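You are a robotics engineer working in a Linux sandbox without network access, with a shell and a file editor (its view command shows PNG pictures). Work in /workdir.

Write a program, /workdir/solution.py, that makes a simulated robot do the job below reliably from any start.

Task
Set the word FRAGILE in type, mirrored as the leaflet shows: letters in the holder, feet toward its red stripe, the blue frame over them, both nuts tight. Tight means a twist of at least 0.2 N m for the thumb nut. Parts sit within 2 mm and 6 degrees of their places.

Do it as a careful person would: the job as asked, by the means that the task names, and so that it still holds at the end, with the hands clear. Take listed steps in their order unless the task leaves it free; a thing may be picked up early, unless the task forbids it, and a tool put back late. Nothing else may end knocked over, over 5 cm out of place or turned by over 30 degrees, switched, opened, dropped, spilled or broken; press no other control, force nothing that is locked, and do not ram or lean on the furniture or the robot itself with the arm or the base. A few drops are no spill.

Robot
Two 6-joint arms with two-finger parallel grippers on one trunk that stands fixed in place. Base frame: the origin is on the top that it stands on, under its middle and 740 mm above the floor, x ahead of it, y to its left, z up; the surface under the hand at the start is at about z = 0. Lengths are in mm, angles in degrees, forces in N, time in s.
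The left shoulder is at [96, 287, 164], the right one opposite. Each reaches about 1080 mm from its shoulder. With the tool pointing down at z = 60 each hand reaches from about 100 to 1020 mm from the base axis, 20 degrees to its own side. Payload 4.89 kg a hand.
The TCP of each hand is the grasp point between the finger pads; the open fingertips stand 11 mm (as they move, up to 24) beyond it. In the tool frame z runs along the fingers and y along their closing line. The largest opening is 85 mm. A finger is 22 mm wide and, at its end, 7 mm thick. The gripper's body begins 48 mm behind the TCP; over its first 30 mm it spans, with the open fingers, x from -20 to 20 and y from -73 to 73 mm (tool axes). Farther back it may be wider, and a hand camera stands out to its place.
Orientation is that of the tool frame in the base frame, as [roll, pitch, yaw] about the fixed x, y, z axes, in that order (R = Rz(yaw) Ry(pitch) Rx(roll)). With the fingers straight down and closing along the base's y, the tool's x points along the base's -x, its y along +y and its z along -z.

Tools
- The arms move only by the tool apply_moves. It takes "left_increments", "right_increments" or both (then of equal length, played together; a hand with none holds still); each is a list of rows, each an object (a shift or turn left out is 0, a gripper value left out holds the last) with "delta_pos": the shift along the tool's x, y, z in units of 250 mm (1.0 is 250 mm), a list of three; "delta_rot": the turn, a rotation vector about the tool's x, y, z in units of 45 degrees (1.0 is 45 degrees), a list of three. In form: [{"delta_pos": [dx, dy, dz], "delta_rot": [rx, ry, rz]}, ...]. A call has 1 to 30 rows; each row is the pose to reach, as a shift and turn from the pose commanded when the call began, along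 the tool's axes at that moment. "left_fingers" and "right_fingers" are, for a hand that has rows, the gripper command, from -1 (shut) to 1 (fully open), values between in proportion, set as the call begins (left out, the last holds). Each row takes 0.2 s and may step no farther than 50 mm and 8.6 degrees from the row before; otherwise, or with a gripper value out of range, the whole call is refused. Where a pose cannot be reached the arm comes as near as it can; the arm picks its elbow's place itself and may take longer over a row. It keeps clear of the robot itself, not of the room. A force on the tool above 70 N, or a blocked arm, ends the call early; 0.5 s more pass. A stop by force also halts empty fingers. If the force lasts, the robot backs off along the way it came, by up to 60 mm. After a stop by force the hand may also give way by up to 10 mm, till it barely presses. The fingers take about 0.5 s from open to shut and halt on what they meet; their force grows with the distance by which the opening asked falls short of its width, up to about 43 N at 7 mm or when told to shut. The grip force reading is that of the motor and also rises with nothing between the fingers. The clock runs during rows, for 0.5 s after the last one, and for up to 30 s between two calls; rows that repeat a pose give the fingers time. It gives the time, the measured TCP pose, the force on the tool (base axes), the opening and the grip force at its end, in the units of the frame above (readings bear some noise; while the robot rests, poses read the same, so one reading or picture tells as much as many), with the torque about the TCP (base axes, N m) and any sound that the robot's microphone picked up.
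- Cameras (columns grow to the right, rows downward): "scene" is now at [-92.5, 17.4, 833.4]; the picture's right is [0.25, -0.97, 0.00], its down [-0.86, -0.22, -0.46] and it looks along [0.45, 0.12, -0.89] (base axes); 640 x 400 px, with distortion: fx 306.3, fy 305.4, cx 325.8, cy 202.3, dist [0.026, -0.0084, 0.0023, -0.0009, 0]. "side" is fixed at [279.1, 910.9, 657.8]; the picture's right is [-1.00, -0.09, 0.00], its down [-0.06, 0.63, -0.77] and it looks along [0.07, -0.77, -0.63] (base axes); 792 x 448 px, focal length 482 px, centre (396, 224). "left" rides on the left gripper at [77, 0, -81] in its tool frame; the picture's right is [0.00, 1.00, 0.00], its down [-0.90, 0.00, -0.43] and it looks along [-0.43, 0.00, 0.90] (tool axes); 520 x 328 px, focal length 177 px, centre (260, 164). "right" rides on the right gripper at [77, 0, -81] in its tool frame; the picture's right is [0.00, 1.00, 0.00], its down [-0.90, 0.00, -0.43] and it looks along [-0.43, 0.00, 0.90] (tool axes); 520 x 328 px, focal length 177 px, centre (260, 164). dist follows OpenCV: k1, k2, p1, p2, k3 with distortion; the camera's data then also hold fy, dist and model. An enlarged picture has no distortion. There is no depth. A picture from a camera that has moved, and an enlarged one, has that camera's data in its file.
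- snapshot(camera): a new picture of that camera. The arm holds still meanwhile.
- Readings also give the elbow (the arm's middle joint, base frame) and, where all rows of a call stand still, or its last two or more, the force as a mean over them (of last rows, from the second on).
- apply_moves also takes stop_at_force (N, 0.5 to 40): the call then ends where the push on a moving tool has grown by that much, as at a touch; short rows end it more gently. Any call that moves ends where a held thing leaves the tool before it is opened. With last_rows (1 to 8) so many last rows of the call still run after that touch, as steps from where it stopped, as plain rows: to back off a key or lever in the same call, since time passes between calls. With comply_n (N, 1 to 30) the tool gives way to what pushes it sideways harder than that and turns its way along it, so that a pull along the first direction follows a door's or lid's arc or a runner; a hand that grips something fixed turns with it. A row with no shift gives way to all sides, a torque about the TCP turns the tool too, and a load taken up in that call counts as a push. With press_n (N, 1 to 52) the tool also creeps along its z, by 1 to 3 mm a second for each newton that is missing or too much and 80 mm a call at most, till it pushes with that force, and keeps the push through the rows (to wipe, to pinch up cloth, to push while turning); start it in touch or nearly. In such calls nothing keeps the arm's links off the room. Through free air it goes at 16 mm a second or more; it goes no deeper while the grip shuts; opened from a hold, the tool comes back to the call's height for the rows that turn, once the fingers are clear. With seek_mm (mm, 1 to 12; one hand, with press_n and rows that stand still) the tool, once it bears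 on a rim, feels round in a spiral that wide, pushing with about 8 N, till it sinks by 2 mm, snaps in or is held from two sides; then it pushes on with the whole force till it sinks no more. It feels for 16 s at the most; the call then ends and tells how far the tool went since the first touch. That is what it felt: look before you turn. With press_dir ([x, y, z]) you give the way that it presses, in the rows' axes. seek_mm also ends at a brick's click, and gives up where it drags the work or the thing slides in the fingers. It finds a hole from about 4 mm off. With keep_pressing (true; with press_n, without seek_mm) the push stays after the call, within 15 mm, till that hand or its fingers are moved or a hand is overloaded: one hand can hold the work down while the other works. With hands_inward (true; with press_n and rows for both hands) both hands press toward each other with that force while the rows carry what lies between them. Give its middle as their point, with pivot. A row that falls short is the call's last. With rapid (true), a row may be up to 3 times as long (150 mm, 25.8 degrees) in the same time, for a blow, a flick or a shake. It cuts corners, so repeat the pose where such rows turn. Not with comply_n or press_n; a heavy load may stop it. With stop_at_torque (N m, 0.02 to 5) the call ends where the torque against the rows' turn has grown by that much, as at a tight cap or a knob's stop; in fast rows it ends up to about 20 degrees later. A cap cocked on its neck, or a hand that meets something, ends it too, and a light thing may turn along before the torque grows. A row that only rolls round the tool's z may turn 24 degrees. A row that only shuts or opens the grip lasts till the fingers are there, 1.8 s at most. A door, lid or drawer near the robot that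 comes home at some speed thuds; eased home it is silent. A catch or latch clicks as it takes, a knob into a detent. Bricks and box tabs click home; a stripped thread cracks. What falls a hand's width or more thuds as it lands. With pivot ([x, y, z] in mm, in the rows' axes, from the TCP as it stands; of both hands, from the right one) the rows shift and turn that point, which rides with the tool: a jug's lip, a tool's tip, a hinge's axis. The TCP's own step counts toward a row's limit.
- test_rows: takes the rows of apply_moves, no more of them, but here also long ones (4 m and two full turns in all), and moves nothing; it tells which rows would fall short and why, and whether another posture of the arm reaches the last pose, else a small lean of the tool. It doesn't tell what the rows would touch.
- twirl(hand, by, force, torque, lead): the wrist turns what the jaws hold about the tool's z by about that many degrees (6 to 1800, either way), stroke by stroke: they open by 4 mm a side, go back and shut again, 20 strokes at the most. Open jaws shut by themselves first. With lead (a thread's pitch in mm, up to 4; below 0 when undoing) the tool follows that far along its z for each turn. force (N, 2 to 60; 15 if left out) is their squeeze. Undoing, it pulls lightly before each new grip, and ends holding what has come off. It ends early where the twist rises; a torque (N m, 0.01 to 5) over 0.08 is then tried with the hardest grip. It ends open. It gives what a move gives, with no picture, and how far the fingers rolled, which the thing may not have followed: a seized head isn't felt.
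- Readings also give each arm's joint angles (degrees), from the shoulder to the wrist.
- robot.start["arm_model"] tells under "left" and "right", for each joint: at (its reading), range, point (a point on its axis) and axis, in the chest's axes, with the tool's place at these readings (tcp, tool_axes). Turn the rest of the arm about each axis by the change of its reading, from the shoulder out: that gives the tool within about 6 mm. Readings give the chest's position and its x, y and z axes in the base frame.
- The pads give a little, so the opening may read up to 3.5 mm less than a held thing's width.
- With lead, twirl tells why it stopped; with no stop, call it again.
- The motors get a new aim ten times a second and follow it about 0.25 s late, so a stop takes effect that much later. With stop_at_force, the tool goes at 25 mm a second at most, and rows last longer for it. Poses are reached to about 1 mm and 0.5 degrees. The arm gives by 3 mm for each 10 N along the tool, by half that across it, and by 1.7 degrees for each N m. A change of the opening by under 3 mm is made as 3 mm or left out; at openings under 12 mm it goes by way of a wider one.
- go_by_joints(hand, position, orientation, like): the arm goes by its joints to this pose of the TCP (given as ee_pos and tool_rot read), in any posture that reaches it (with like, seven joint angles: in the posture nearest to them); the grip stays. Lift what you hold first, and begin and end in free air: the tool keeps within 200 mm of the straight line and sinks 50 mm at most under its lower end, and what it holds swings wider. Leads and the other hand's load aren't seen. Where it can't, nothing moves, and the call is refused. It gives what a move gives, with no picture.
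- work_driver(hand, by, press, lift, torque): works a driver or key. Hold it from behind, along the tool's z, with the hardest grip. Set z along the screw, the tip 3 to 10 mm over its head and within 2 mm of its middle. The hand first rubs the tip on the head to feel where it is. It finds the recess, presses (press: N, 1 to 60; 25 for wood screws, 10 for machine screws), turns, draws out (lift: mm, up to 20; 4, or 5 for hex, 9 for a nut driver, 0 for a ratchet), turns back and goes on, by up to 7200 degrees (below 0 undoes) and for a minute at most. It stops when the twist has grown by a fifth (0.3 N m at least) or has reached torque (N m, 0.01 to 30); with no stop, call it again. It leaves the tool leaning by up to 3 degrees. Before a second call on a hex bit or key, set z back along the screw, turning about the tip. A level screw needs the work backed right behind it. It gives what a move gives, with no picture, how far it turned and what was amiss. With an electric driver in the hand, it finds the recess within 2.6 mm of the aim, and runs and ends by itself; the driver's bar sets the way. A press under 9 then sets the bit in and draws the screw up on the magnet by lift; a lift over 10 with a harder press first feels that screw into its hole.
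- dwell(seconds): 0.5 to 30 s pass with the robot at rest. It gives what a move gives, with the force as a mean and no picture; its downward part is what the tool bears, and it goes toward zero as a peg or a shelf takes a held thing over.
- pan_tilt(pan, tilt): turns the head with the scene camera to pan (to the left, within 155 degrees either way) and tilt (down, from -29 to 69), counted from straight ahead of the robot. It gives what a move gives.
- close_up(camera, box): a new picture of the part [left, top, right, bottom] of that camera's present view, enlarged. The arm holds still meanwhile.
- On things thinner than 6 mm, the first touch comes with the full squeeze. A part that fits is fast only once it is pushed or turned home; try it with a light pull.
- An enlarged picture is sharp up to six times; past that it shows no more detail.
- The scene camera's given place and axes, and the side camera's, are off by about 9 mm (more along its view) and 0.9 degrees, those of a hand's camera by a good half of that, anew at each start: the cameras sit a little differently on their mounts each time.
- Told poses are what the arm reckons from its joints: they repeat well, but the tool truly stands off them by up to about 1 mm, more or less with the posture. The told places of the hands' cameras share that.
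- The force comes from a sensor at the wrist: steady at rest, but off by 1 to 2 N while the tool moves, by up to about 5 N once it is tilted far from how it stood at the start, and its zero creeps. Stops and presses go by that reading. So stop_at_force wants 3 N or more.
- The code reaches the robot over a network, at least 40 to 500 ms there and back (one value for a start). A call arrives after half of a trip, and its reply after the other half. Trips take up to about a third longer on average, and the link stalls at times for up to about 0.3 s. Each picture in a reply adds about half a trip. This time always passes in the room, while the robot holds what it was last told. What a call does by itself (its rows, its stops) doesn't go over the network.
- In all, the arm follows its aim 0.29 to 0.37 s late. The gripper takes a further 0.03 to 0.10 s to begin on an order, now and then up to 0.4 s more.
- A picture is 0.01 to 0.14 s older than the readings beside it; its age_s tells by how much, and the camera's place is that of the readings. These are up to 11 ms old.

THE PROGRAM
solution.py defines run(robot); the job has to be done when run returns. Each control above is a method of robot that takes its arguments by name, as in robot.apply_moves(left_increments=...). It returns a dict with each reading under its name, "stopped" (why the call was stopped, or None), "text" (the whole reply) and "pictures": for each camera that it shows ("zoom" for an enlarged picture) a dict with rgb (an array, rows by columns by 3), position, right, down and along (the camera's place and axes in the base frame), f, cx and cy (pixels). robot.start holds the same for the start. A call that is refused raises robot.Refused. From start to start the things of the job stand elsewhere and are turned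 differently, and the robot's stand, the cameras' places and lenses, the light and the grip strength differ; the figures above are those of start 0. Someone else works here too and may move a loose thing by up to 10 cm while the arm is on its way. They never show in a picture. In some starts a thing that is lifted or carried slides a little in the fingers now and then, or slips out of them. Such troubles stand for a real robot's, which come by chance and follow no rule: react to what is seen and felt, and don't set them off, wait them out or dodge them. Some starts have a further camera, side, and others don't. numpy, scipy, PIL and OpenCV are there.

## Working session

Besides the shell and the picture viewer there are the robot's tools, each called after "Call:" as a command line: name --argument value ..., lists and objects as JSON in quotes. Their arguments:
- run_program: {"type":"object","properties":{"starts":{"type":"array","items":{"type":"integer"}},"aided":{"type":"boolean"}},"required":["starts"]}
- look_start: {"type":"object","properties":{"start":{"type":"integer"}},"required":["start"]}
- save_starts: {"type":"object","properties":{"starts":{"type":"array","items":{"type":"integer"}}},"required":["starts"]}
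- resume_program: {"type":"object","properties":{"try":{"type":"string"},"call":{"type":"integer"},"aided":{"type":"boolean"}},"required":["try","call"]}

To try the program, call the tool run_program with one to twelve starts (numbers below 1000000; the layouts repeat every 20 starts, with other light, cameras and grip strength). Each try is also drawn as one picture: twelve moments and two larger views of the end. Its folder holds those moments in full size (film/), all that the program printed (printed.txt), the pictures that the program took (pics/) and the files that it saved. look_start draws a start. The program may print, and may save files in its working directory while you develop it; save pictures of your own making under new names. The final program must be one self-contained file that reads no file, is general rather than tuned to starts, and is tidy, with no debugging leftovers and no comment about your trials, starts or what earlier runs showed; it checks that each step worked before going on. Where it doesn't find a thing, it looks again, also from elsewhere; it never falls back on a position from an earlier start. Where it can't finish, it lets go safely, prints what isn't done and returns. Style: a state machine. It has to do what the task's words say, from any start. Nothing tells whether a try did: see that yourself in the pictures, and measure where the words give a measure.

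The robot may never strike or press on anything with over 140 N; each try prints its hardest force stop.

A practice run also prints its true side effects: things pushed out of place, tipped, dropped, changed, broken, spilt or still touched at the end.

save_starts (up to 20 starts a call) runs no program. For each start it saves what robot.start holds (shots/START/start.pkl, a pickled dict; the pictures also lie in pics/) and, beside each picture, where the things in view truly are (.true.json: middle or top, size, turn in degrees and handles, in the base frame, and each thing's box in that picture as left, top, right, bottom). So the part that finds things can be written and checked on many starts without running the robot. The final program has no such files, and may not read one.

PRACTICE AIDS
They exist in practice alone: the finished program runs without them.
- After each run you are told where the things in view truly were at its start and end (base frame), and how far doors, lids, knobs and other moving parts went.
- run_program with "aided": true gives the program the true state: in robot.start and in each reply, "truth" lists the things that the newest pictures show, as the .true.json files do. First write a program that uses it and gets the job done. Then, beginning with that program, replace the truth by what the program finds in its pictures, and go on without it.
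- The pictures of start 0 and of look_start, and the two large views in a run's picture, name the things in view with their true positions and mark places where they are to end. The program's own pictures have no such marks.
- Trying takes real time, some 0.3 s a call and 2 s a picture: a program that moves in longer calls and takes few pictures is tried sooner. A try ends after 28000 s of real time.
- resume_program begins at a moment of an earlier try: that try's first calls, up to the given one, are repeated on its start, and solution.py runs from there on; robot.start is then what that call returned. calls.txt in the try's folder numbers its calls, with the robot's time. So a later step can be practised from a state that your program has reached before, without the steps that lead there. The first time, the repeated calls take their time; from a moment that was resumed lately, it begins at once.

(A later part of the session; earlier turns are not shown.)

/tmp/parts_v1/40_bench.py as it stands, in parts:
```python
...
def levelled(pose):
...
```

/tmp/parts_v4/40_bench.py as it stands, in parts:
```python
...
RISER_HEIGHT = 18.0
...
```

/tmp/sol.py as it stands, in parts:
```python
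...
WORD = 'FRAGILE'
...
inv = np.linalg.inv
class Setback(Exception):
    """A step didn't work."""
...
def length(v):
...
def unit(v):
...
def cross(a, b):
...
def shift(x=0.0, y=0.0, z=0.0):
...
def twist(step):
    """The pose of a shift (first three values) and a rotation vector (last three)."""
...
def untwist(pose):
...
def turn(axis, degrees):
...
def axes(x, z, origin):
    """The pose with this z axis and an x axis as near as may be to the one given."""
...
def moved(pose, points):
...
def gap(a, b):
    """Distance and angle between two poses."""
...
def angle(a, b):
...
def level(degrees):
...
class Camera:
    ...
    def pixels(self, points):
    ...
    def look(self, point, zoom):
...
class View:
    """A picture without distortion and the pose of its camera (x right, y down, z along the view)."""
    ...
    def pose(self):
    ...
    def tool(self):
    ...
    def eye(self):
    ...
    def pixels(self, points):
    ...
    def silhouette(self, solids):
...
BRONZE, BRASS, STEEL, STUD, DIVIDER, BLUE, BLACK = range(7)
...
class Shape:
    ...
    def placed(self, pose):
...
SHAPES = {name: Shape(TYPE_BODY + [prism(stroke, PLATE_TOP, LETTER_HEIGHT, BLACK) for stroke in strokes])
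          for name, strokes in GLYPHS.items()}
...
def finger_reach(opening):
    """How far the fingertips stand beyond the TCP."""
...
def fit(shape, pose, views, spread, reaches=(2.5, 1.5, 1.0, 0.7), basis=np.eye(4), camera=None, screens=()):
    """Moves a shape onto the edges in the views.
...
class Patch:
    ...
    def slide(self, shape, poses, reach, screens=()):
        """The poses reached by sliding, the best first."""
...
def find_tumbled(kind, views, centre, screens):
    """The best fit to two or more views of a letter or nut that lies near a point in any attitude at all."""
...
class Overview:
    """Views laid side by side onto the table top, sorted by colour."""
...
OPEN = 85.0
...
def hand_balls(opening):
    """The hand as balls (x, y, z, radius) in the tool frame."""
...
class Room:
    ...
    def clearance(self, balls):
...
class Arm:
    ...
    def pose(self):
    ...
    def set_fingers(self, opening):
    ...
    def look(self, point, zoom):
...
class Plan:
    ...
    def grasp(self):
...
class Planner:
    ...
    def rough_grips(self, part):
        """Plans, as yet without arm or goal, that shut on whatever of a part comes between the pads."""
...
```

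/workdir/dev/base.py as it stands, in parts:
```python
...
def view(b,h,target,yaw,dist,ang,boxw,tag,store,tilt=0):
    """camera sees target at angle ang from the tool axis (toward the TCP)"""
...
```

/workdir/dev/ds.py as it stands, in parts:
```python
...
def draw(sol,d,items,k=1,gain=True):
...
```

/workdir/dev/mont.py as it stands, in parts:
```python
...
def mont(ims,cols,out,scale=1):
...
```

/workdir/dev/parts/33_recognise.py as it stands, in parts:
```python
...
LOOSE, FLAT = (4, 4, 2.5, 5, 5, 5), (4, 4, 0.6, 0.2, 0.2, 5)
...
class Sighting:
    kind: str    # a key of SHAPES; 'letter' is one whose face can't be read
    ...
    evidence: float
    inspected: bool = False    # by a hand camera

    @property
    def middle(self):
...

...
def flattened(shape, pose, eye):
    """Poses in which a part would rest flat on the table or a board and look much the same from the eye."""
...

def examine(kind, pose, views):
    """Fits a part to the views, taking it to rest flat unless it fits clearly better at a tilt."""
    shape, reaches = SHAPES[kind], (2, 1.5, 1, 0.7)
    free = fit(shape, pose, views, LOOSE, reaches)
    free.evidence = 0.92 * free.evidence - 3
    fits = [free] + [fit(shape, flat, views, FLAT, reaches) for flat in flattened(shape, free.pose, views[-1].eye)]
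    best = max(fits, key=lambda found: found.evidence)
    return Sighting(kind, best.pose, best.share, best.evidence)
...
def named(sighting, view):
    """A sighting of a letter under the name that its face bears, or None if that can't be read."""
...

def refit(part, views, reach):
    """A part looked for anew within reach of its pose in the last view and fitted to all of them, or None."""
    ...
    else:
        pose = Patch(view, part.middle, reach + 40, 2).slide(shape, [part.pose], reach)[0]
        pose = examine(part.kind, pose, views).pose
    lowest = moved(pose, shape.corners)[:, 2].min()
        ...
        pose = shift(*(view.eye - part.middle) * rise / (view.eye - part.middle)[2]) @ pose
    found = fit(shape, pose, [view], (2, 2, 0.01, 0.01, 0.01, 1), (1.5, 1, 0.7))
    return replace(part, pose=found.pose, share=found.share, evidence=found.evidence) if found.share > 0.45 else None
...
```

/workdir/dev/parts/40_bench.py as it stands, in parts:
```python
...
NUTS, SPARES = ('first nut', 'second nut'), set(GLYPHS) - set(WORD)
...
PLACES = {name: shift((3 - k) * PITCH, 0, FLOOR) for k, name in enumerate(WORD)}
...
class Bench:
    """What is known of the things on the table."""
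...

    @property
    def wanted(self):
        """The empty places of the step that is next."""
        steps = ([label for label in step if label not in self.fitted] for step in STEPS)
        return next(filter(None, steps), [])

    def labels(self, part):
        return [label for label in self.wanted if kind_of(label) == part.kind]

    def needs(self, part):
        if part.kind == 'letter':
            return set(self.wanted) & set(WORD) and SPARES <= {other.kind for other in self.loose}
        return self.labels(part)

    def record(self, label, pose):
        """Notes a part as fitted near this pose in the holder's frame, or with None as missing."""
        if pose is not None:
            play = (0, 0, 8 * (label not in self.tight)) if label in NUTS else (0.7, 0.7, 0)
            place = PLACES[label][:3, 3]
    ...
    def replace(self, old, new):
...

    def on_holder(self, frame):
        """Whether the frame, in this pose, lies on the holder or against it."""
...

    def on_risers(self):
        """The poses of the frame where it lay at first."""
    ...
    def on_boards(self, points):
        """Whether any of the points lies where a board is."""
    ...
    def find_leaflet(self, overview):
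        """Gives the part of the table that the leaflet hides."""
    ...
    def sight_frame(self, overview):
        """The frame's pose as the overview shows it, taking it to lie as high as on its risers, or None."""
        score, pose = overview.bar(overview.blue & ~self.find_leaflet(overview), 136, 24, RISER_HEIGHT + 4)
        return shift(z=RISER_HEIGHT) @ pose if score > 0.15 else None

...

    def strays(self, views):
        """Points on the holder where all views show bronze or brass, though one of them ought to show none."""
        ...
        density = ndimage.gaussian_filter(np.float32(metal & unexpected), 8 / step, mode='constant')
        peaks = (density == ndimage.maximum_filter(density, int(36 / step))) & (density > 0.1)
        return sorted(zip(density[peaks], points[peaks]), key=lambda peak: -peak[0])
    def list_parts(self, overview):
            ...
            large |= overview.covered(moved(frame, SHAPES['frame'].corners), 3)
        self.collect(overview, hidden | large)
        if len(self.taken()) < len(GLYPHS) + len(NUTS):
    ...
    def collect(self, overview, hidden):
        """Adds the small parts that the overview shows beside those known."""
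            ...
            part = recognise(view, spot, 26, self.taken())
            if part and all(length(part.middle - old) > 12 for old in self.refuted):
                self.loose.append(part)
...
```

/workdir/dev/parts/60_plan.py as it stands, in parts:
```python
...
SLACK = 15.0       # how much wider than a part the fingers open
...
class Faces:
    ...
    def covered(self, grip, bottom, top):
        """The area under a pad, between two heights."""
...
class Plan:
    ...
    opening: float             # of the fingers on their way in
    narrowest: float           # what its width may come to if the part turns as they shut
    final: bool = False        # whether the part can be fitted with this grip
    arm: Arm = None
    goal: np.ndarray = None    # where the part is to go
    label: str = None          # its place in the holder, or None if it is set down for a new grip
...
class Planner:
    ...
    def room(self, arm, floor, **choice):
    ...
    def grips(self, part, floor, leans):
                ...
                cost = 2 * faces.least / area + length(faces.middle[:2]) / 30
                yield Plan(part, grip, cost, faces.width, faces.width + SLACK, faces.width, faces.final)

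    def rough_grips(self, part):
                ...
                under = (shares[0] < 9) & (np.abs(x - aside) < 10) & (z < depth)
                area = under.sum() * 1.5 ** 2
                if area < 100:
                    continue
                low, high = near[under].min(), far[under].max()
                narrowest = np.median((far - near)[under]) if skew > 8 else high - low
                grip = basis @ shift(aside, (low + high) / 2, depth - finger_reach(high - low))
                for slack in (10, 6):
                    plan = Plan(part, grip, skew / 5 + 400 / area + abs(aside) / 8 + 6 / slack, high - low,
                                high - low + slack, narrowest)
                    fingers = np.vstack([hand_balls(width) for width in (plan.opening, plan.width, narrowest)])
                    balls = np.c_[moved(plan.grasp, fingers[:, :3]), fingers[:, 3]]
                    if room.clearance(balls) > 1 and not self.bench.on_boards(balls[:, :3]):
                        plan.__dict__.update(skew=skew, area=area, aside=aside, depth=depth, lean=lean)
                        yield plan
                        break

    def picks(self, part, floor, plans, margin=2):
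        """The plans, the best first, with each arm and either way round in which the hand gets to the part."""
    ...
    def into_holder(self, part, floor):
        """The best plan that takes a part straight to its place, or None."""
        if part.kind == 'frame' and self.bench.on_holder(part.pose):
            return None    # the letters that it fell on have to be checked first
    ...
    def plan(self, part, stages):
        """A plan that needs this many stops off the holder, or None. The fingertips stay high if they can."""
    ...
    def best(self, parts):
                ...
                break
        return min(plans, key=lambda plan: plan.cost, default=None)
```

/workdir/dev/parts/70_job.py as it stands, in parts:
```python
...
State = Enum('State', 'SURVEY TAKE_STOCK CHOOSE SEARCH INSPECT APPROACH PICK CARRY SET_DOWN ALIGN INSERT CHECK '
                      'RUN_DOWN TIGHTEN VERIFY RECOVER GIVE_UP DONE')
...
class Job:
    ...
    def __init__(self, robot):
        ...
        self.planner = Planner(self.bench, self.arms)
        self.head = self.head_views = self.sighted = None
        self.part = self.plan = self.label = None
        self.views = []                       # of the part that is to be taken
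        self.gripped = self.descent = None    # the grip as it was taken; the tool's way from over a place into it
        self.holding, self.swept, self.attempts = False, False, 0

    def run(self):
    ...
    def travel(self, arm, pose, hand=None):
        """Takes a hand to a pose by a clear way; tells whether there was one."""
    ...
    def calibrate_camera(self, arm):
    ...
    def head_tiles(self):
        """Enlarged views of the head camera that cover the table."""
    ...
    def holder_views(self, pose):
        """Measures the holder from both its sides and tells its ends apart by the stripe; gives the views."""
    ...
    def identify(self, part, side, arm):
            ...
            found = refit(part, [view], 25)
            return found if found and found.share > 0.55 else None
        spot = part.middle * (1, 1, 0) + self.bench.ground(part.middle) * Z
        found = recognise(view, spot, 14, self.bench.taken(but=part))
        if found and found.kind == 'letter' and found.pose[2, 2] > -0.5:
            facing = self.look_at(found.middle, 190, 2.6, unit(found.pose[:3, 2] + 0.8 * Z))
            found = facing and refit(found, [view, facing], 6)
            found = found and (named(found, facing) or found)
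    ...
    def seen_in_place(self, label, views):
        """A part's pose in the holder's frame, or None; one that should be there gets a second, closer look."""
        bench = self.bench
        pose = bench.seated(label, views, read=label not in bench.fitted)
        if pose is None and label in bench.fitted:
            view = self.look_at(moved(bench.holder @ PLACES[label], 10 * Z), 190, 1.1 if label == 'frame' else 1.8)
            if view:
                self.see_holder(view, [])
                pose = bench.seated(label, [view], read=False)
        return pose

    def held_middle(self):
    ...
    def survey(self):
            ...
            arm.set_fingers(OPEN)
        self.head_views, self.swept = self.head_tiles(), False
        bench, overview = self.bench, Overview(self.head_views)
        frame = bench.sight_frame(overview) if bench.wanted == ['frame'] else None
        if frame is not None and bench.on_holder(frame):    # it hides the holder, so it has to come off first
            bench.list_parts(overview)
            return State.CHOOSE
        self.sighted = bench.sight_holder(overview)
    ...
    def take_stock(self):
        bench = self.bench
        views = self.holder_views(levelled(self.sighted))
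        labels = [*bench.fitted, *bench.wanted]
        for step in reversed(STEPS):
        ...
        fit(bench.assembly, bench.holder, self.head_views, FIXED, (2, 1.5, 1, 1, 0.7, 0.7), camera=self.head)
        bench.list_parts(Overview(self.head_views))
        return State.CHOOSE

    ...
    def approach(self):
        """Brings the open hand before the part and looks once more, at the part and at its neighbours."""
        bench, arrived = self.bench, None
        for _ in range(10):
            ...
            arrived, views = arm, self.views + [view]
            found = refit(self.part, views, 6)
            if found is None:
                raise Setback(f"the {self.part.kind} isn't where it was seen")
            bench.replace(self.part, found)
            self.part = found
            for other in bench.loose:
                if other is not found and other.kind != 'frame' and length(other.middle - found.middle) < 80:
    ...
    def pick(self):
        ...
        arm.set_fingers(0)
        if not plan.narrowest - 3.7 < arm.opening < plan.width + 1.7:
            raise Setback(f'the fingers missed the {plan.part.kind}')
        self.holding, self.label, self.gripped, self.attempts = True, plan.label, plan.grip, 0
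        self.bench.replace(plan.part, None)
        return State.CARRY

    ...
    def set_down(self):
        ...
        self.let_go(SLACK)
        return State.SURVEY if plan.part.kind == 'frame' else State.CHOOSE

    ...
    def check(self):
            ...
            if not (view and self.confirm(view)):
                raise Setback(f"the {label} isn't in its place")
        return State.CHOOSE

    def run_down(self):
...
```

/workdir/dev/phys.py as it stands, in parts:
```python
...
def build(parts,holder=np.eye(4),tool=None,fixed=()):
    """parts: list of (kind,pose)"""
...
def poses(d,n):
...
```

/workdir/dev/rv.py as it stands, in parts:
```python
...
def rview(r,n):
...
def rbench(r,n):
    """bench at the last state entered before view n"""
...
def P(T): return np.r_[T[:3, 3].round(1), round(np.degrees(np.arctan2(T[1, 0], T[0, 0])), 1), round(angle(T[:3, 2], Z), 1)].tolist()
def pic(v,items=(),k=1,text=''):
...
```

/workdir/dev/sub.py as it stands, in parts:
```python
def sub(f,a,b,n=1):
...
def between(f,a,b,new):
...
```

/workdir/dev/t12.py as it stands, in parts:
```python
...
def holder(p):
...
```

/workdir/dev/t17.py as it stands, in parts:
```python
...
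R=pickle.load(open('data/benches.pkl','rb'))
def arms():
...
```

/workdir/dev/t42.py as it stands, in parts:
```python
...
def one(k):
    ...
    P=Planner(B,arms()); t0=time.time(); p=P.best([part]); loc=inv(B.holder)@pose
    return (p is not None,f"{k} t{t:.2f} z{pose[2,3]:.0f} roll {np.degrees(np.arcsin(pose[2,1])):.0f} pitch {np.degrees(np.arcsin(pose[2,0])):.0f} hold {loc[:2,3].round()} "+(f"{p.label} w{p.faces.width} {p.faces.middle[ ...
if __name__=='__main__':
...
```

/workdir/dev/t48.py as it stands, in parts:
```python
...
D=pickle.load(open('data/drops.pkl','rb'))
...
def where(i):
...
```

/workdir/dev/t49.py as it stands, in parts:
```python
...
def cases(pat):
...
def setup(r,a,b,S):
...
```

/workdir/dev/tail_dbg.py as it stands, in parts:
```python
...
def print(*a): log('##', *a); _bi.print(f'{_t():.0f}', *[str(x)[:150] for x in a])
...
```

```bash
cd /workdir/dev; export OMP_NUM_THREADS=1; cat > /tmp/e4.py <<'EOF'
from sub import *
between('40_bench.py', "            red, green, blue = np.moveaxis(view.tones, 2, 0)\n            warm", "            column, row", '''            bare = view.silhouette(SHAPES['holder'].placed(self.holder))
            bare &= ~ndimage.binary_dilation(view.silhouette(fitted), np.ones((5, 5)))
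            steel = bare & ~view.silhouette(SHAPES['frame'].placed(self.holder @ PLACES['frame'])
                                            if 'frame' in self.fitted else [])
            red, green, blue = np.moveaxis(view.tones - np.median(view.tones[steel], 0), 2, 0)
            warm = ndimage.binary_closing((red - blue > 0.27) & (green - blue > 0.1), np.ones((9, 9)))
''')
EOF
PYTHONPATH=. python /tmp/e4.py; python t49.py '02[456]*' | awk '!seen[$1]++' | cut -c1-200
cat > synth.py <<'EOF'
# flat-shaded pictures of my own model
from phys import *
COL={BRONZE:(200,150,100),BRASS:(215,170,120),STEEL:(205,205,210),STUD:(170,170,170),DIVIDER:(185,185,190),BLUE:(60,90,160),BLACK:(45,45,48)}
class C: error=np.eye(4); name='x'
def render(solids,eye,target,zoom,rng,light):
    z=unit(target-eye); pose=axes(cross(z,Z) if abs(z[2])<.99 else X,z,eye); f=177*zoom; W,H=520,328; k=2
    u,v=np.meshgrid((np.arange(W*k)+.5)/k,(np.arange(H*k)+.5)/k); rays=np.dstack([(u-W/2)/f,(v-H/2)/f,np.ones_like(u)])@pose[:3,:3].T
    depth=np.where(rays[...,2]<0,-eye[2]/rays[...,2],1e4); col=np.zeros(rays.shape)+(120,150,130); nor=np.zeros(rays.shape)+Z
    for c,st in solids:
        L=moved(inv(pose),c); px=(L[:,:2]/L[:,2:]*f+(W/2,H/2))*k; a=np.clip(px.min(0).astype(int),0,(W*k,H*k)); b=np.clip(px.max(0).astype(int)+2,0,(W*k,H*k)); sl=np.s_[a[1]:b[1],a[0]:b[0]]
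        if (b<=a).any(): continue
        pl=np.unique(ConvexHull(c).equations.round(5),axis=0); rate=rays[sl]@pl[:,:3].T; t=-(pl[:,:3]@eye+pl[:,3])/np.where(rate==0,1e-9,rate)
        en=np.where(rate<0,t,0); e=en.max(2); hit=(e<np.where(rate<0,1e9,t).min(2))&(e>0)&(e<depth[sl])
        depth[sl][hit]=e[hit]; col[sl][hit]=COL[st]; nor[sl][hit]=pl[en.argmax(2),:3][hit]
    hgt=(eye[2]+depth*rays[...,2]).astype(np.float32); ao=np.clip(1-np.maximum(cv2.GaussianBlur(hgt,(0,0),8*zoom)-hgt,0)/22,.35,1)
    shade=(0.42+0.12*nor[...,2]+0.42*np.maximum(nor@light,0))*ao
    im=cv2.resize((col*shade[...,None]).astype(np.float32),(W,H),interpolation=cv2.INTER_AREA); im=cv2.GaussianBlur(im,(0,0),rng.uniform(.4,1))+rng.normal(0,2.5,im.shape)
    rgb=np.uint8(np.clip(im,0,255)); v=View(rgb,pose@twist(np.r_[rng.normal(0,.4,3),rng.normal(0,.08,3)]),f,(W/2,H/2),C); v.d=dict(rgb=rgb,view=v); v.n=0
    return v
EOF
cat > t51.py <<'EOF'
from synth import *
from t48 import D,where
from multiprocessing import Pool
import collections
def err(pose,true):
    S=SHAPES['letter']; return min(length(moved(pose@turn(Z,w),S.corners)-moved(true,S.corners)).max() for w in(0,180))
def one(i,show=False):
    x=D[i]; rng=np.random.default_rng(i); light=unit(np.r_[rng.normal(0,.5,2),1]); B=Bench(); B.holder=np.eye(4)
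    for k,p in x['fitted'].items(): B.record(k,PLACES[k])
    S=SHAPES['holder'].solids+[s for k,p in [(x['me'],x['pose']),*x['fitted'].items()] for s in SHAPES[k].placed(p)]
    V=[render(S,20*Z+200*unit(Z+.6*s*Y+rng.normal(0,.08,3)),20*Z,1.3,rng,light) for s in(1,-1)]
    st=B.strays(V); mid=moved(x['pose'],SHAPES['letter'].middle)
    if not st: return i,where(i),'unseen',0,0,0,0
    c=st[0][1]; V=[render(S,c+175*unit(Z+.45*s*Y+rng.normal(0,.08,3)),c,2.2,rng,light) for s in(1,-1)]; t=time.time()
    f=find_tumbled('letter',V,c,[(B.assembly,B.holder)]); e=err(f.pose,x['pose'])
    if show: return [draw(sol,v.d,[(SHAPES['letter'],f.pose,[(B.assembly,B.holder)])])[60:270,130:390] for v in V]
    return i,where(i),'ok' if e<2.5 else 'near' if e<7 else 'wrong',round(st[0][0],2),round(length(c-mid)),round(f.share,2),round(f.evidence),round(time.time()-t)
if __name__=='__main__':
    I=[i for i in range(len(D)) if where(i)[1]!='seated' and where(i)[0] in('holder','on letters')][::int(sys.argv[1])]
    res=Pool(2).map(one,I); c=collections.defaultdict(collections.Counter)
    for r in res: c[r[1]][r[2]]+=1
    for w in sorted(c): print(w,dict(c[w]))
    ok=np.array([r[3:] for r in res if r[2]=='ok']); print('ok: density, centre error, share, evidence, time',np.percentile(ok,[0,10,50,100],axis=0).T.round(2).tolist())
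    print([(r[0],r[2],*map(float,r[3:7])) for r in res if r[2]!='ok'])
EOF
time python t51.py 3
```

```text
183
024_start161 47 n=3 [(0.31, [135.0, -18.0, 18.0])] TRUE []
024_start168 22 n=0 [(0.17, [132.0, -2.0, 25.0])] TRUE []
025_start182 114 n=5 [(0.45, [-73.0, -8.0, 20.0]), (0.45, [-60.0, -25.0, 60.0]), (0.44, [-22.0, -12.0, 22.0]), (0.36, [-20.0, 25.0, 18.0]), (0.33, [-17.0, -30.0, 62.0]), (0.32, [30.0, 25.0, 15.0]), (0
026_start206 240 n=8 [] TRUE [('thumb nut', [-159.0, -6.0, 7.0], 8)]
026_start207 108 n=4 [] TRUE [('letter e ', [148.0, -42.0, 21.0], 79)]
026_start209 85 n=3 [(0.86, [30.0, 3.0, 32.0])] TRUE [('letter r ', [28.0, 5.0, 31.0], 94)]
026_start211 70 n=0 [(0.75, [-92.0, 18.0, 28.0])] TRUE [('letter g ', [-91.0, 21.0, 33.0], 120)]
026_start214 71 n=0 [(0.89, [-88.0, -2.0, 30.0])] TRUE [('letter e ', [-91.0, -3.0, 29.0], 111)]
('holder', 'head down') {'wrong': 1, 'unseen': 1}
('holder', 'lying') {'ok': 28, 'near': 1}
('holder', 'tilted') {'ok': 5}
('holder', 'upright') {'ok': 18, 'near': 1}
('on letters', 'tilted') {'ok': 1}
ok: density, centre error, share, evidence, time [[0.62, 0.77, 0.88, 0.9], [1.0, 1.0, 3.0, 13.0], [0.54, 0.65, 0.76, 0.89], [44.0, 66.0, 90.0, 126.0], [4.0, 4.0, 4.0, 5.0]]
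[(41, 'wrong', 0.2199999988079071, 20.0, 0.51, 35.0), (102, 'near', 0.8899999856948853, 1.0, 0.7, 74.0), (161, 'near', 0.8500000238418579, 5.0, 0.59, 54.0), (258, 'unseen', 0.0, 0.0, 0.0, 0.0)]
real	2m22.917s
user	4m32.090s
sys	0m4.354s
```

```bash
cd /workdir/dev; export OMP_NUM_THREADS=1; cat > t52.py <<'EOF'
from t49 import *
out=[]
for pat,ns in (('026_start209',(85,120,237)),('026_start211',(70,141)),('026_start214',(71,186))):
  for c in cases(pat):
    if c[1] in ns:
        B,V=setup(*c); ce=B.strays(V)[0][1]; sc=[(B.assembly,B.holder)]
        f=find_tumbled('letter',V,ce,sc); print(pat,c[1],moved(inv(B.holder),f.middle).round(1),P(f.pose)[4],round(f.share,2),round(f.evidence))
        for v in V:
            im=draw(sol,v.d,[(SHAPES['letter'],f.pose,sc)],3); u=v.pixels(ce)*3; out.append(cv2.getRectSubPix(im,(220,220),tuple(map(float,u))))
B=rbench('026_start209',97); V=[rview('026_start209',n) for n in (97,98)]; sc=[(B.assembly,B.holder)]; ce=moved(B.holder,[28,0,30])
f=find_tumbled('letter',V,ce,sc); print(moved(inv(B.holder),f.middle).round(1),P(f.pose)[4],round(f.share,2),round(f.evidence))
for v in V:
    im=draw(sol,v.d,[(SHAPES['letter'],f.pose,sc)],1.5); u=v.pixels(ce)*1.5; out.append(cv2.getRectSubPix(im,(220,220),tuple(map(float,u))))
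mont(out,6,'/tmp/v/a.png')
EOF
rm -f /tmp/v/a.png; python t52.py
```

```text
026_start209 85 [30.1  4.2 31. ] 93.2 0.74 89
026_start209 120 [27.2  2.3 32.7] 107.6 0.77 82
026_start209 237 [25.2  2.2 30.3] 94.4 0.74 70
026_start211 70 [-89.2  19.9  32.9] 121.3 0.68 50
026_start211 141 [-94.4  20.9  32.2] 121.8 0.68 57
026_start214 71 [-90.3  -1.7  29.7] 107.9 0.58 47
026_start214 186 [-90.3  -1.7  29.4] 108.1 0.59 49
[27.5  4.2 32.4] 109.7 0.6 51
```

View /tmp/v/a.png

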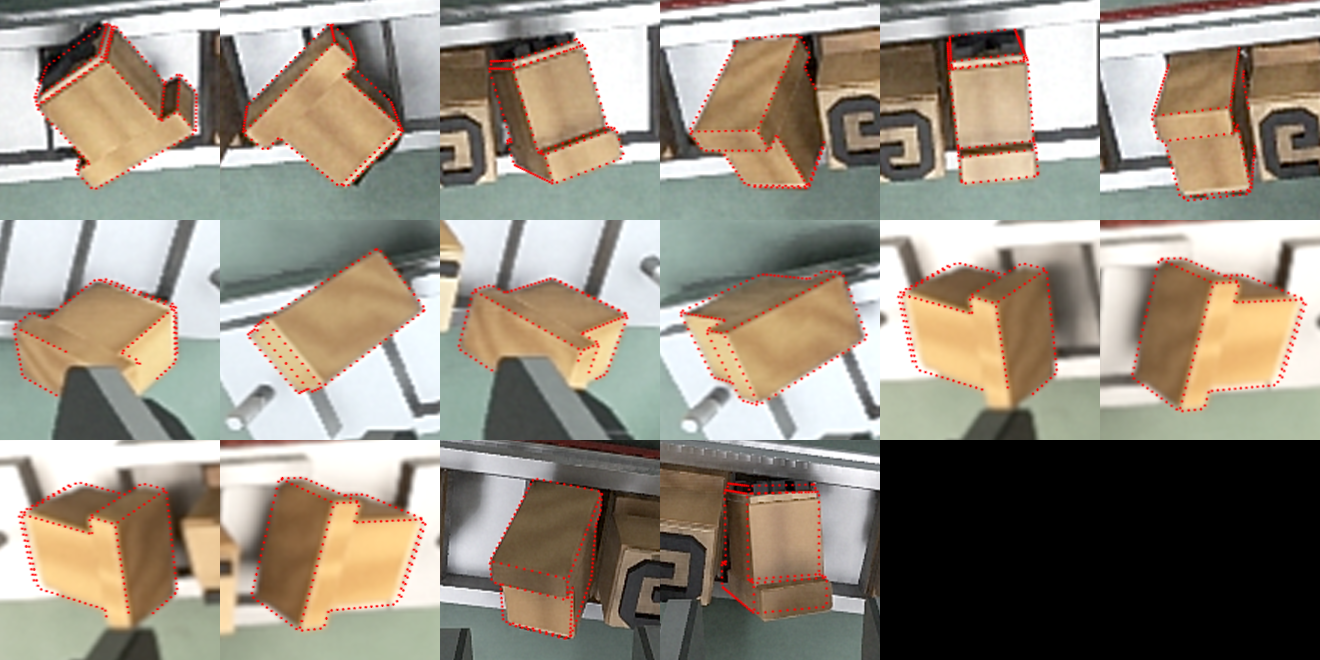

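```bash
cd /workdir/dev; export OMP_NUM_THREADS=1; cat > /tmp/e5.py <<'EOF'
from sub import *
# recognise
sub('33_recognise.py', "    inspected: bool = False    # by a hand camera\n", "    inspected: bool = False    # by a hand camera\n    stray: bool = False        # whether it has fallen on the holder\n")
sub('33_recognise.py', "def examine(kind, pose, views):", "def examine(kind, pose, views, screens=()):")
sub('33_recognise.py', '''    free = fit(shape, pose, views, LOOSE, reaches)
    free.evidence = 0.92 * free.evidence - 3
    fits = [free] + [fit(shape, flat, views, FLAT, reaches) for flat in flattened(shape, free.pose, views[-1].eye)]
''', '''    free = fit(shape, pose, views, LOOSE, reaches, screens=screens)
    free.evidence = 0.92 * free.evidence - 3
    fits = [free] + [fit(shape, flat, views, FLAT, reaches, screens=screens)
                     for flat in flattened(shape, free.pose, views[-1].eye)]
''')
sub('33_recognise.py', "def refit(part, views, reach):", "def refit(part, views, reach, screens=()):")
sub('33_recognise.py', '''.slide(shape, [part.pose], reach)[0]
        pose = examine(part.kind, pose, views).pose''', '''.slide(shape, [part.pose], reach, screens)[0]
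        pose = examine(part.kind, pose, views, screens).pose''')
sub('33_recognise.py', "(2, 2, 0.01, 0.01, 0.01, 1), (1.5, 1, 0.7))", "(2, 2, 0.01, 0.01, 0.01, 1), (1.5, 1, 0.7), screens=screens)")
# bench
between('40_bench.py', "    def needs(self, part):", "    def record(", '''    def needs(self, part):
        if part.kind == 'letter' and not part.stray:
            return set(self.wanted) & set(WORD) and SPARES <= {other.kind for other in self.loose}
        return part.stray or self.labels(part)

    def credible(self, part):
        return sum(length(part.middle - old) < 12 for old in self.refuted) < 2

''')
between('40_bench.py', "    def on_holder(self, frame):", "    def on_risers", '''    def on_holder(self, part):
        """Whether a part lies on the holder or against it."""
        x, y, _ = np.abs(moved(inv(self.holder) @ part.pose, SHAPES[part.kind].points)).T
        return ((x < 140) & (y < 30)).any()

''')
sub('40_bench.py', '''"""The frame's pose as the overview shows it, taking it to lie as high as on its risers, or None."""''', '''"""The frame as the overview shows it, taking it to lie as high as on its risers, or None."""''')
sub('40_bench.py', "return shift(z=RISER_HEIGHT) @ pose if score > 0.15 else None", "return Sighting('frame', shift(z=RISER_HEIGHT) @ pose, 0, 0) if score > 0.15 else None")
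sub('40_bench.py', "    def strays(self, views):", "    def stray_metal(self, views):")
between('40_bench.py', "        peaks = (density ==", "        self.collect(overview, hidden | large)", '''        peaks = (density == ndimage.maximum_filter(density, int(36 / step))) & (density > 0.2)
        return points[peaks][np.argsort(-density[peaks])]

    def strays(self, views):
        """The letters or nuts that lie on the holder out of place."""
        kind, strays = 'nut' if 'frame' in self.fitted else 'letter', []
        for centre in self.stray_metal(views)[:3]:
            part = find_tumbled(kind, views, centre, self.cover)
            apart = all(length(part.middle - other.middle) > 15 for other in strays)
            if part.share > 0.5 and apart and self.credible(part):
                strays.append(replace(part, stray=True))
        return strays

    def list_parts(self, overview, strays=()):
        """Finds the loose parts, the spots that stay unclear and the bare table."""
        hidden, self.loose, self.unclear = self.find_leaflet(overview), list(strays), []
        large = overview.covered(moved(self.holder, self.assembly.corners), 2)
        frame = None if 'frame' in self.fitted else self.sight_frame(overview)
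        if frame:
            self.loose.append(frame)
            self.risers = levelled(frame.pose) if self.risers is None else self.risers
            large |= overview.covered(moved(frame.pose, SHAPES['frame'].corners), 3)
''')
sub('40_bench.py', "if part and all(length(part.middle - old) > 12 for old in self.refuted):", "if part and self.credible(part):")
sub('40_bench.py', "    def labels(self, part):", '''    @property
    def cover(self):
        """The holder with its parts as a screen."""
        return [(self.assembly, self.holder)]

    def labels(self, part):''')
# planner
sub('60_plan.py', '''    narrowest: float           # what its width may come to if the part turns as they shut
    final: bool = False        # whether the part can be fitted with this grip
''', '''    final: bool = False        # whether the part can be fitted with this grip
    rough: bool = False        # whether it may turn as the fingers shut
''')
sub('60_plan.py', "faces.width + SLACK, faces.width, faces.final)", "faces.width + SLACK, faces.final)")
between('60_plan.py', "                area = under.sum() * 1.5 ** 2", "    def picks(", '''                area = under.sum() * 1.5 ** 2
                low, high = near.min(where=under, initial=0), far.max(where=under, initial=0)
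                if area < 100 or high - low > OPEN - 15:
                    continue
                grip = basis @ shift(aside, (low + high) / 2, depth - finger_reach(high - low))
                narrowest = np.median((far - near)[under]) if skew > 8 else high - low
                for slack in (10, 6):
                    hand = np.vstack([hand_balls(width) for width in (high - low + slack, high - low, narrowest)])
                    balls = np.c_[moved(part.pose @ grip, hand[:, :3]), hand[:, 3]]
                    if room.clearance(balls) > 1 and not self.bench.on_boards(balls[:, :3]):
                        cost = skew / 5 + 400 / area + abs(aside) / 8 + 6 / slack
                        yield Plan(part, grip, cost, high - low, high - low + slack, rough=True)
                        break

''')
sub('60_plan.py', "self.bench.on_holder(part.pose)", "self.bench.on_holder(part)")
sub('60_plan.py', "        return min(plans, key=lambda plan: plan.cost, default=None)", "        return min(plans or filter(None, map(self.clear_away, parts)), key=lambda plan: plan.cost, default=None)")
# job
sub('70_job.py', "        self.head = self.head_views = self.sighted = None\n", "        self.head = self.head_views = self.side_views = self.sighted = None\n")
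sub('70_job.py', "        self.holding, self.swept, self.attempts = False, False, 0\n", "        self.stale = False                    # whether the table has to be surveyed anew\n        self.holding, self.swept, self.attempts = False, False, 0\n")
sub('70_job.py', '''            return found if found and found.share > 0.55 else None
''', '''            return found if found and found.share > 0.55 else None
        if part.stray:
            self.views = [*self.side_views, view]
            found = refit(part, self.views, 6, self.bench.cover)
            return found and replace(part.kind == 'letter' and named(found, view) or found, stray=True)
''')
sub('70_job.py', "self.head_views, self.swept = self.head_tiles(), False", "self.head_views, self.swept, self.stale = self.head_tiles(), False, False")
sub('70_job.py', "if frame is not None and bench.on_holder(frame):", "if frame and bench.on_holder(frame):")
sub('70_job.py', "        views = self.holder_views(levelled(self.sighted))\n", "        self.side_views = views = self.holder_views(levelled(self.sighted))\n")
sub('70_job.py', "        bench.list_parts(Overview(self.head_views))\n", "        bench.list_parts(Overview(self.head_views), bench.strays(views) if len(views) > 1 else [])\n")
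sub('70_job.py', '''        bench = self.bench
        for self.label in NUTS:
''', '''        bench = self.bench
        if self.stale:
            return State.SURVEY
        self.label, self.plan = None, self.planner.best([part for part in bench.loose if part.stray])
        if self.plan:
            self.part = self.plan.part
            return State.INSPECT
        for self.label in NUTS:
''')
sub('70_job.py', "found = refit(self.part, views, 6)", "found = refit(self.part, views, 6, bench.cover)")
sub('70_job.py', "        if not plan.narrowest - 3.7 < arm.opening < plan.width + 1.7:\n", "        least, most = (4, plan.opening - 1) if plan.rough else (plan.width - 3.7, plan.width + 1.7)\n        if not least < arm.opening < most:\n")
sub('70_job.py', "        self.bench.replace(plan.part, None)\n        return State.CARRY", "        self.stale = plan.rough or plan.part.stray or (plan.part.kind == 'frame' and not plan.label)\n        self.bench.replace(plan.part, None)\n        return State.CARRY")
sub('70_job.py', "        return State.SURVEY if plan.part.kind == 'frame' else State.CHOOSE", "        return State.CHOOSE")
sub('70_job.py', '''                raise Setback(f"the {label} isn't in its place")
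''', '''                raise Setback(f"the {label} isn't in its place")
        self.stale |= self.bench.wanted == ['frame']    # the word is read once more before the frame goes over it
''')
between('70_job.py', "        bench, arrived = self.bench, None", "            bench.replace(self.part, found)\n            self.part = found\n            for other", '''        bench, arrived, looks = self.bench, None, 0
        for _ in range(12):
            self.plan = plan = self.planner.best([self.part])
            if plan is None:
                return State.CHOOSE
            arm = plan.arm
            there = arrived is arm and max(gap(arm.aim, plan.standoff)) < 14
            if not there and not self.travel(arm, plan.standoff):
                self.planner.failures.append((arm, plan.grasp, np.inf))
                continue
            if not self.calibrate_camera(arm):
                raise Setback(f"the {arm.name} camera doesn't see its fingers")
            arm.set_fingers(plan.opening)
            if there or (arrived is arm and looks > 2):
                return State.PICK
            view = arm.look(self.part.middle, 1.1 if self.part.kind == 'frame' else 2.2)
            arrived, views, looks = arm, self.views + [view], looks + 1
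            found = refit(self.part, views, 6, bench.cover)
            if found is None:
                raise Setback(f"the {self.part.kind} isn't where it was seen")
''')
EOF
PYTHONPATH=. python /tmp/e5.py; awk 'length>120' parts/*.py; sed -n '/def identify/,/def see_holder/p;/def choose/,/def search/p' parts/70_job.py
```

```text
    def identify(self, part, side, arm):
        """Takes a close look at a part from one side; gives the part as it turns out to be, or None."""
        frame = part.kind == 'frame'
        view = self.look_at(part.middle, 230 if frame else 175, 1.3 if frame else 2.2, side, arm)
        if view is None:
            return None
        self.views = [view]
        if frame:
            found = refit(part, [view], 25)
            return found if found and found.share > 0.55 else None
        if part.stray:
            self.views = [*self.side_views, view]
            found = refit(part, self.views, 6, self.bench.cover)
            return found and replace(part.kind == 'letter' and named(found, view) or found, stray=True)
        spot = part.middle * (1, 1, 0) + self.bench.ground(part.middle) * Z
        found = recognise(view, spot, 14, self.bench.taken(but=part))
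        if found and found.kind == 'letter' and found.pose[2, 2] > -0.5:
            facing = self.look_at(found.middle, 190, 2.6, unit(found.pose[:3, 2] + 0.8 * Z))
            found = facing and refit(found, [view, facing], 6)
            found = found and (named(found, facing) or found)
            self.views = [facing, view]
        return found

    def see_holder(self, view, screens):
    def choose(self):
        bench = self.bench
        if self.stale:
            return State.SURVEY
        self.label, self.plan = None, self.planner.best([part for part in bench.loose if part.stray])
        if self.plan:
            self.part = self.plan.part
            return State.INSPECT
        for self.label in NUTS:
            if self.label in bench.fitted and self.label not in bench.tight:
                return State.RUN_DOWN
        self.label = None
        if not bench.wanted:
            return State.VERIFY
        self.plan = self.planner.best([part for part in bench.loose if bench.labels(part)])
        if self.plan is None:
            return State.SEARCH
        self.part = self.plan.part
        return State.INSPECT

    def search(self):
```

```bash
cd /workdir/dev; export OMP_NUM_THREADS=1; cat > /tmp/e6.py <<'EOF'
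from sub import *
sub('70_job.py', '''            found = refit(part, self.views, 6, self.bench.cover)
            return found and replace(part.kind == 'letter' and named(found, view) or found, stray=True)
''', '''            return refit(part, self.views, 6, self.bench.cover)
''')
EOF
PYTHONPATH=. python /tmp/e6.py
cat > t53.py <<'EOF'
# nuts dropped on the framed holder: perception, plan and grip
from synth import *
from t17 import arms, R
from multiprocessing import Pool
import collections
FIX=[(k,PLACES[k]) for k in [*WORD,'frame']]; S=SHAPES['nut']
def dropn(seed):
    r=np.random.default_rng(seed); way=level(r.uniform(0,360)); dist=r.choice([r.uniform(2,6),r.uniform(0,120)],p=[.2,.8])
    T=shift(*(PLACES[NUTS[0]][:2,3]+dist*way[:2]),r.uniform(60,72))@turn(X,r.normal(0,6))@turn(Y,r.normal(0,10))
    m,d=build([('nut',T)],fixed=FIX); d.qvel[:3]=-way*min(.22,dist/150)*r.uniform(.5,1); d.qvel[3:6]=r.normal(0,1.5,3); mujoco.mj_step(m,d,4000)
    return poses(d,1)[0]
def attempt(T,B,plan,seed):
    r=np.random.default_rng(seed); tool=shift(*r.normal(0,.7,3))@inv(B.holder)@plan.grasp@turn(Z,r.normal(0,1)); m,d=build([('nut',T)],tool=tool,fixed=FIX); k=7
    def go(offset,w,t):
        a=d.ctrl.copy()
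        for s in np.linspace(0,1,int(t/0.01)):
            d.ctrl[:3]=a[:3]+s*(np.array(offset)/1e3-a[:3]); d.ctrl[3:]=a[3:]+s*(w/2e3-a[3:]); mujoco.mj_step(m,d,20)
    reach=lambda w: np.array([0,0,finger_reach(w)])
    d.qpos[k:k+3]=d.ctrl[:3]=(reach(plan.opening)-[0,0,40])/1e3; d.qpos[k+3:]=d.ctrl[3:]=plan.opening/2e3
    go(reach(plan.opening),plan.opening,.6); go(reach(plan.opening),plan.opening,.2)
    if length(d.qpos[k:k+3]*1e3-reach(plan.opening))>2.5: return 'met'
    go(reach(plan.width),plan.width,.15); go(reach(plan.width),0,.7); up=reach(plan.width)+tool[2,:3]*60; go(up,0,.7); go(up,0,.6)
    return 'ok' if poses(d,1)[0][2,3]>T[2,3]+40 else 'lost'
def one(i):
    T=dropn(i); mid=moved(T,S.middle); low=moved(T,S.corners)[:,2].min(); t=angle(T[:3,2],Z)
    w=('far' if low<2 and (abs(mid[1])>52 or abs(mid[0])>165) else 'near' if low<2 else 'frame' if low<40 else 'letters', 'up' if t<10 else 'down' if t>170 else 'edge' if 80<t<100 else 'tilted')
    if w[0]=='far': return i,w,'-'
    rng=np.random.default_rng(i); light=unit(np.r_[rng.normal(0,.5,2),1]); B=Bench(); B.holder=np.eye(4)
    for k,p in FIX: B.record(k,p)
    V=[render(B.assembly.solids+[s for s in S.placed(T)],20*Z+200*unit(Z+.6*s*Y+rng.normal(0,.08,3)),20*Z,1.3,rng,light) for s in(1,-1)]
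    st=B.strays(V); seen='unseen' if not st else 'seen' if length(st[0].middle-mid)<2 and abs(st[0].pose[:3,2]@T[:3,2])>.98 else 'wrong'
    if seen=='seen' and st[0].pose[:3,2]@T[:3,2]<0: seen='flipped'
    r=R[list(R)[i%len(R)]]; B.holder,B.leaflet,B.risers,B.bare=r['holder'],r['leaflet'],r['risers'],r['bare']; B.boards=np.zeros((1,3)); part=Sighting('nut',B.holder@T,1,1); B.loose=[part]
    p=Planner(B,arms()).best([part])
    return i,w,seen+'/'+('none' if not p else ('rough ' if p.rough else '')+attempt(T,B,p,i))
if __name__=='__main__':
    res=Pool(2).map(one,range(120)); c=collections.defaultdict(collections.Counter)
    for r in res: c[r[1]][r[2]]+=1
    for w in sorted(c): print(w,dict(c[w]))
EOF
time python t53.py
```

```text
('far', 'down') {'-': 28}
('far', 'edge') {'-': 6}
('far', 'up') {'-': 21}
('frame', 'down') {'seen/rough ok': 1}
('frame', 'edge') {'unseen/ok': 3, 'seen/rough ok': 1}
('frame', 'tilted') {'seen/ok': 11, 'unseen/ok': 2}
('frame', 'up') {'seen/ok': 2}
('letters', 'up') {'unseen/ok': 2}
('near', 'down') {'unseen/ok': 21, 'unseen/rough ok': 3}
('near', 'edge') {'unseen/rough ok': 4, 'unseen/ok': 2}
('near', 'tilted') {'unseen/ok': 5}
('near', 'up') {'unseen/ok': 8}
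real	1m19.153s
user	2m21.218s
sys	0m1.551s
```

```bash
cd /workdir/dev; export OMP_NUM_THREADS=1; sed -i 's/p\.faces\.width/p.width/g' t42.py; time python t17.py | sed 's/\[stage[^]]*\]/*/g; s/([^)]*)//g' | cut -c1-150; grep -e "##" -e "refit.*frame" -e "best" /workdir/runs/026_start201/log.txt | sed -n '/practice drop of frame/,$p' | head -12 | cut -c1-170
```

```text
101 Gl Il Ll El Rl Fl*] Fl Al*] Al framel nutl nutl
108 Er Lr Rr Gr Fl Il Ar*] Ar framer nutr nutr
110 Er Rr Il Gl Al Ll*] Fr*] Fr Lr*] Lr framer nutr nutr
115 Rr Ir Fr Gr Lr Er Al framel nutl nutr
100 El Fl Ll Gl Al Rr Il framel nutl nutl
102 Er Fr Rr Lr Ir Gr Al*] Al framel nutl nutl*] nutl
103 Gr Fr Ir Ar Rr Er Ll framel nutl nutl
104 Ar Ir Rr Fr Gr Ll Er framer nutr nutl
105 Gr Er Rr Ir Fr Ar Ll framel nutl nutl*] nutl
106 Ar Ir Fr Rr Er Lr Gl*] Gl framel nutl nutl
107 Ar Ir Fr Rr Er Lr Gl framel nutl nutr
109 Fr Ir Lr Rr Gr Ar El framel nutl nutl
111 Gl Il Al Fl Rl Ll Er framer nutr nutr
116 Fr Ir Er Lr Rr Ar Gr*] Gr framer nutr nutr
  647.9 ## CARRY: practice drop of frame at [386.2, -30.7, 99.5, 78.9, 171.9]
  686.3    best frame right frame cost 1.5 w 47.8 grasp [316.4, -34.3, 41.0, -75.0, 180.0] goal [389.9, 22.8, 23.0, 107.5, 0.0] [0.3s]
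  703.4    refit [163] frame [316.4, -34.3, 18.0, 105.0, 0.0] -> frame [325.9, -36.7, 6.7, 102.7, 2.0] sh 0.70 ev 451 [0.2s]
  703.4    best frame right frame cost 1.5 w 47.8 grasp [325.1, -36.4, 29.7, -77.3, 178.0] goal [389.9, 22.8, 23.0, 107.5, 0.0] [0.3s]
  708.9    refit [163, 164] frame [325.9, -36.7, 6.7, 102.7, 2.0] -> frame [324.3, -35.0, 1.9, 102.7, 0.8] sh 0.69 ev 272 [0.2s]
  708.9    best frame right frame cost 1.2 w 47.8 grasp [324.1, -34.7, 25.0, -77.3, 179.2] goal [389.9, 22.8, 23.0, 107.5, 0.0] [0.5s]
  723.7 ## CARRY: practice drop of frame at [389.7, 23.0, 99.6, -72.6, 162.4]
  737.2    best frame left None cost 11.1 w 10.4 grasp [439.9, 33.6, 44.1, 102.0, 180.0] goal [378.6, -183.8, 18.0, 0.0, 0.0] [0.7s]
  756.3    refit [185] frame [421.6, 29.7, 18.0, 102.0, 0.0] -> frame [416.4, 22.4, 26.9, 113.1, 61.3] sh 0.70 ev 173 [1.6s]
  892.7 ## SEARCH: no part that can be taken was found for: frame
  905.9    best frame left None cost 11.0 w 10.4 grasp [440.0, 41.3, 44.1, 120.0, 180.0] goal [378.6, -183.8, 18.0, 180.0, 0.0] [0.7s]
  924.8    refit [234] frame [423.8, 31.9, 18.0, 120.0, 0.0] -> frame [413.5, 29.9, 30.4, 113.9, 58.2] sh 0.78 ev 252 [1.7s]
real	0m12.824s
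user	0m22.217s
sys	0m0.294s
```

```bash
cd /workdir/dev; export OMP_NUM_THREADS=1; cat > t54.py <<'EOF'
from rv import *
from t17 import arms
out=[]
for n in (185,234):
    B=rbench('026_start201',n+1); A=arms(); Pn=Planner(B,A); part=[x for x in B.loose if x.kind=='frame'][0]; print(P(part.pose),P(inv(B.holder)@part.pose))
    t=time.time(); g=list(Pn.rough_grips(part)); print(len(g)); p=Pn.best([part]); print(time.time()-t, p and (p.arm.name,p.rough,p.width,p.opening,p.cost,P(p.grasp),P(p.goal),untwist(p.grip).round()))
    out.append(pic(rview('026_start201',n),[(SHAPES['frame'],part.pose)]))
mont(out,2,'/tmp/v/a.png')
EOF
rm -f /tmp/v/a.png; python t54.py; cat t42.py
```

```text
[416.4, 22.4, 26.9, 113.1, 61.3] [8.3, 25.1, 26.9, -174.4, 61.3]
0
5.76851487159729 None
[413.5, 29.9, 30.4, 113.9, 58.2] [0.3, 24.6, 30.4, -173.6, 58.2]
0
5.058037996292114 None
# planner coverage on settled poses of a dropped frame
from t17 import *
from scipy.optimize import linprog
def tops(B):
    pts=[]
    def add(T,hx,hy,z,st=2.): pts.append(moved(T,grid(np.linspace(-hx,hx,int(2*hx/st)+2),np.linspace(-hy,hy,int(2*hy/st)+2),z).reshape(-1,3)))
    add(B.board,150,85,6,3)
    for s in(-1,1): add(B.risers@shift(s*93),5,30,18)
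    for T,h,_ in B.assembly.boxes(B.holder): add(T,h[0],h[1],h[2])
    for p in B.loose:
        if p.kind!='frame': pts.append(moved(p.pose,SHAPES[p.kind].points))
    return np.vstack(pts)
def settle(H,T):
    a=b=0
    for _ in range(4):
        L=moved(inv(T),H); cx,cy=1/np.hypot(1,a),1/np.hypot(1,b); u,v=L[:,0]/cx,L[:,1]/cy
        m=(abs(u)<136)&(abs(v)<24)&~((abs(u)<85)&(abs(v)<13.5))
        Q=np.vstack([L[m],[(s*136*cx,t*24*cy,0) for s in(-1,1) for t in(-1,1)]])
        r=linprog([0,0,1],A_ub=-np.c_[Q[:,:2],np.ones(len(Q))],b_ub=-Q[:,2],bounds=[(-2,2),(-2,2),(0,None)]); a,b,c=r.x
    return T@axes(np.array([1,0,a]),unit(np.array([-a,-b,1])),(0,0,c))
def one(k):
    g=np.random.default_rng(k); s=list(R)[k%len(R)]; r=R[s]; B=Bench(); B.holder,B.leaflet,B.risers,B.bare=r['holder'],r['leaflet'],r['risers'],r['bare']
    B.loose=[Sighting(n,p,1,1) for n,p in r['loose'] if n in('nut','P','T')]
    for l in WORD: B.record(l,PLACES[l])
    nuts=np.mean([p.middle for p in B.loose if p.kind=='nut'],0); B.board=B.risers@shift(0,40*np.sign(moved(inv(B.risers),nuts)[1]))
    B.boards=moved(B.board,grid(np.arange(-150,151,4),np.arange(-85,86,4)).reshape(-1,3))
    t=g.uniform(0,1.05); d=(np.degrees(np.arctan2(B.holder[1,0],B.holder[0,0])-np.arctan2(B.risers[1,0],B.risers[0,0]))+90)%180-90
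    T=shift(*(t*(B.holder-B.risers)[:3,3]+np.r_[g.normal(0,15,2),0]))@B.risers@turn(Z,t*d+g.normal(0,8))
    pose=settle(tops(B),T); part=Sighting('frame',pose,1,1); B.loose.append(part)
    P=Planner(B,arms()); t0=time.time(); p=P.best([part]); loc=inv(B.holder)@pose
    return (p is not None,f"{k} t{t:.2f} z{pose[2,3]:.0f} roll {np.degrees(np.arcsin(pose[2,1])):.0f} pitch {np.degrees(np.arcsin(pose[2,0])):.0f} hold {loc[:2,3].round()} "+(f"{p.label} w{p.width} {p.faces.middle[:2]} d{p.faces.depth} c{p.cost:.0f} z{p.goal[2,3]:.0f}" if p else 'NONE')+f' {time.time()-t0:.0f}s')
if __name__=='__main__':
    out=Pool(2).map(one,range(160),4)
    print(sum(o[0] for o in out),len(out)); print('\n'.join(o[1] for o in out if 'frame w' not in o[1]))
```

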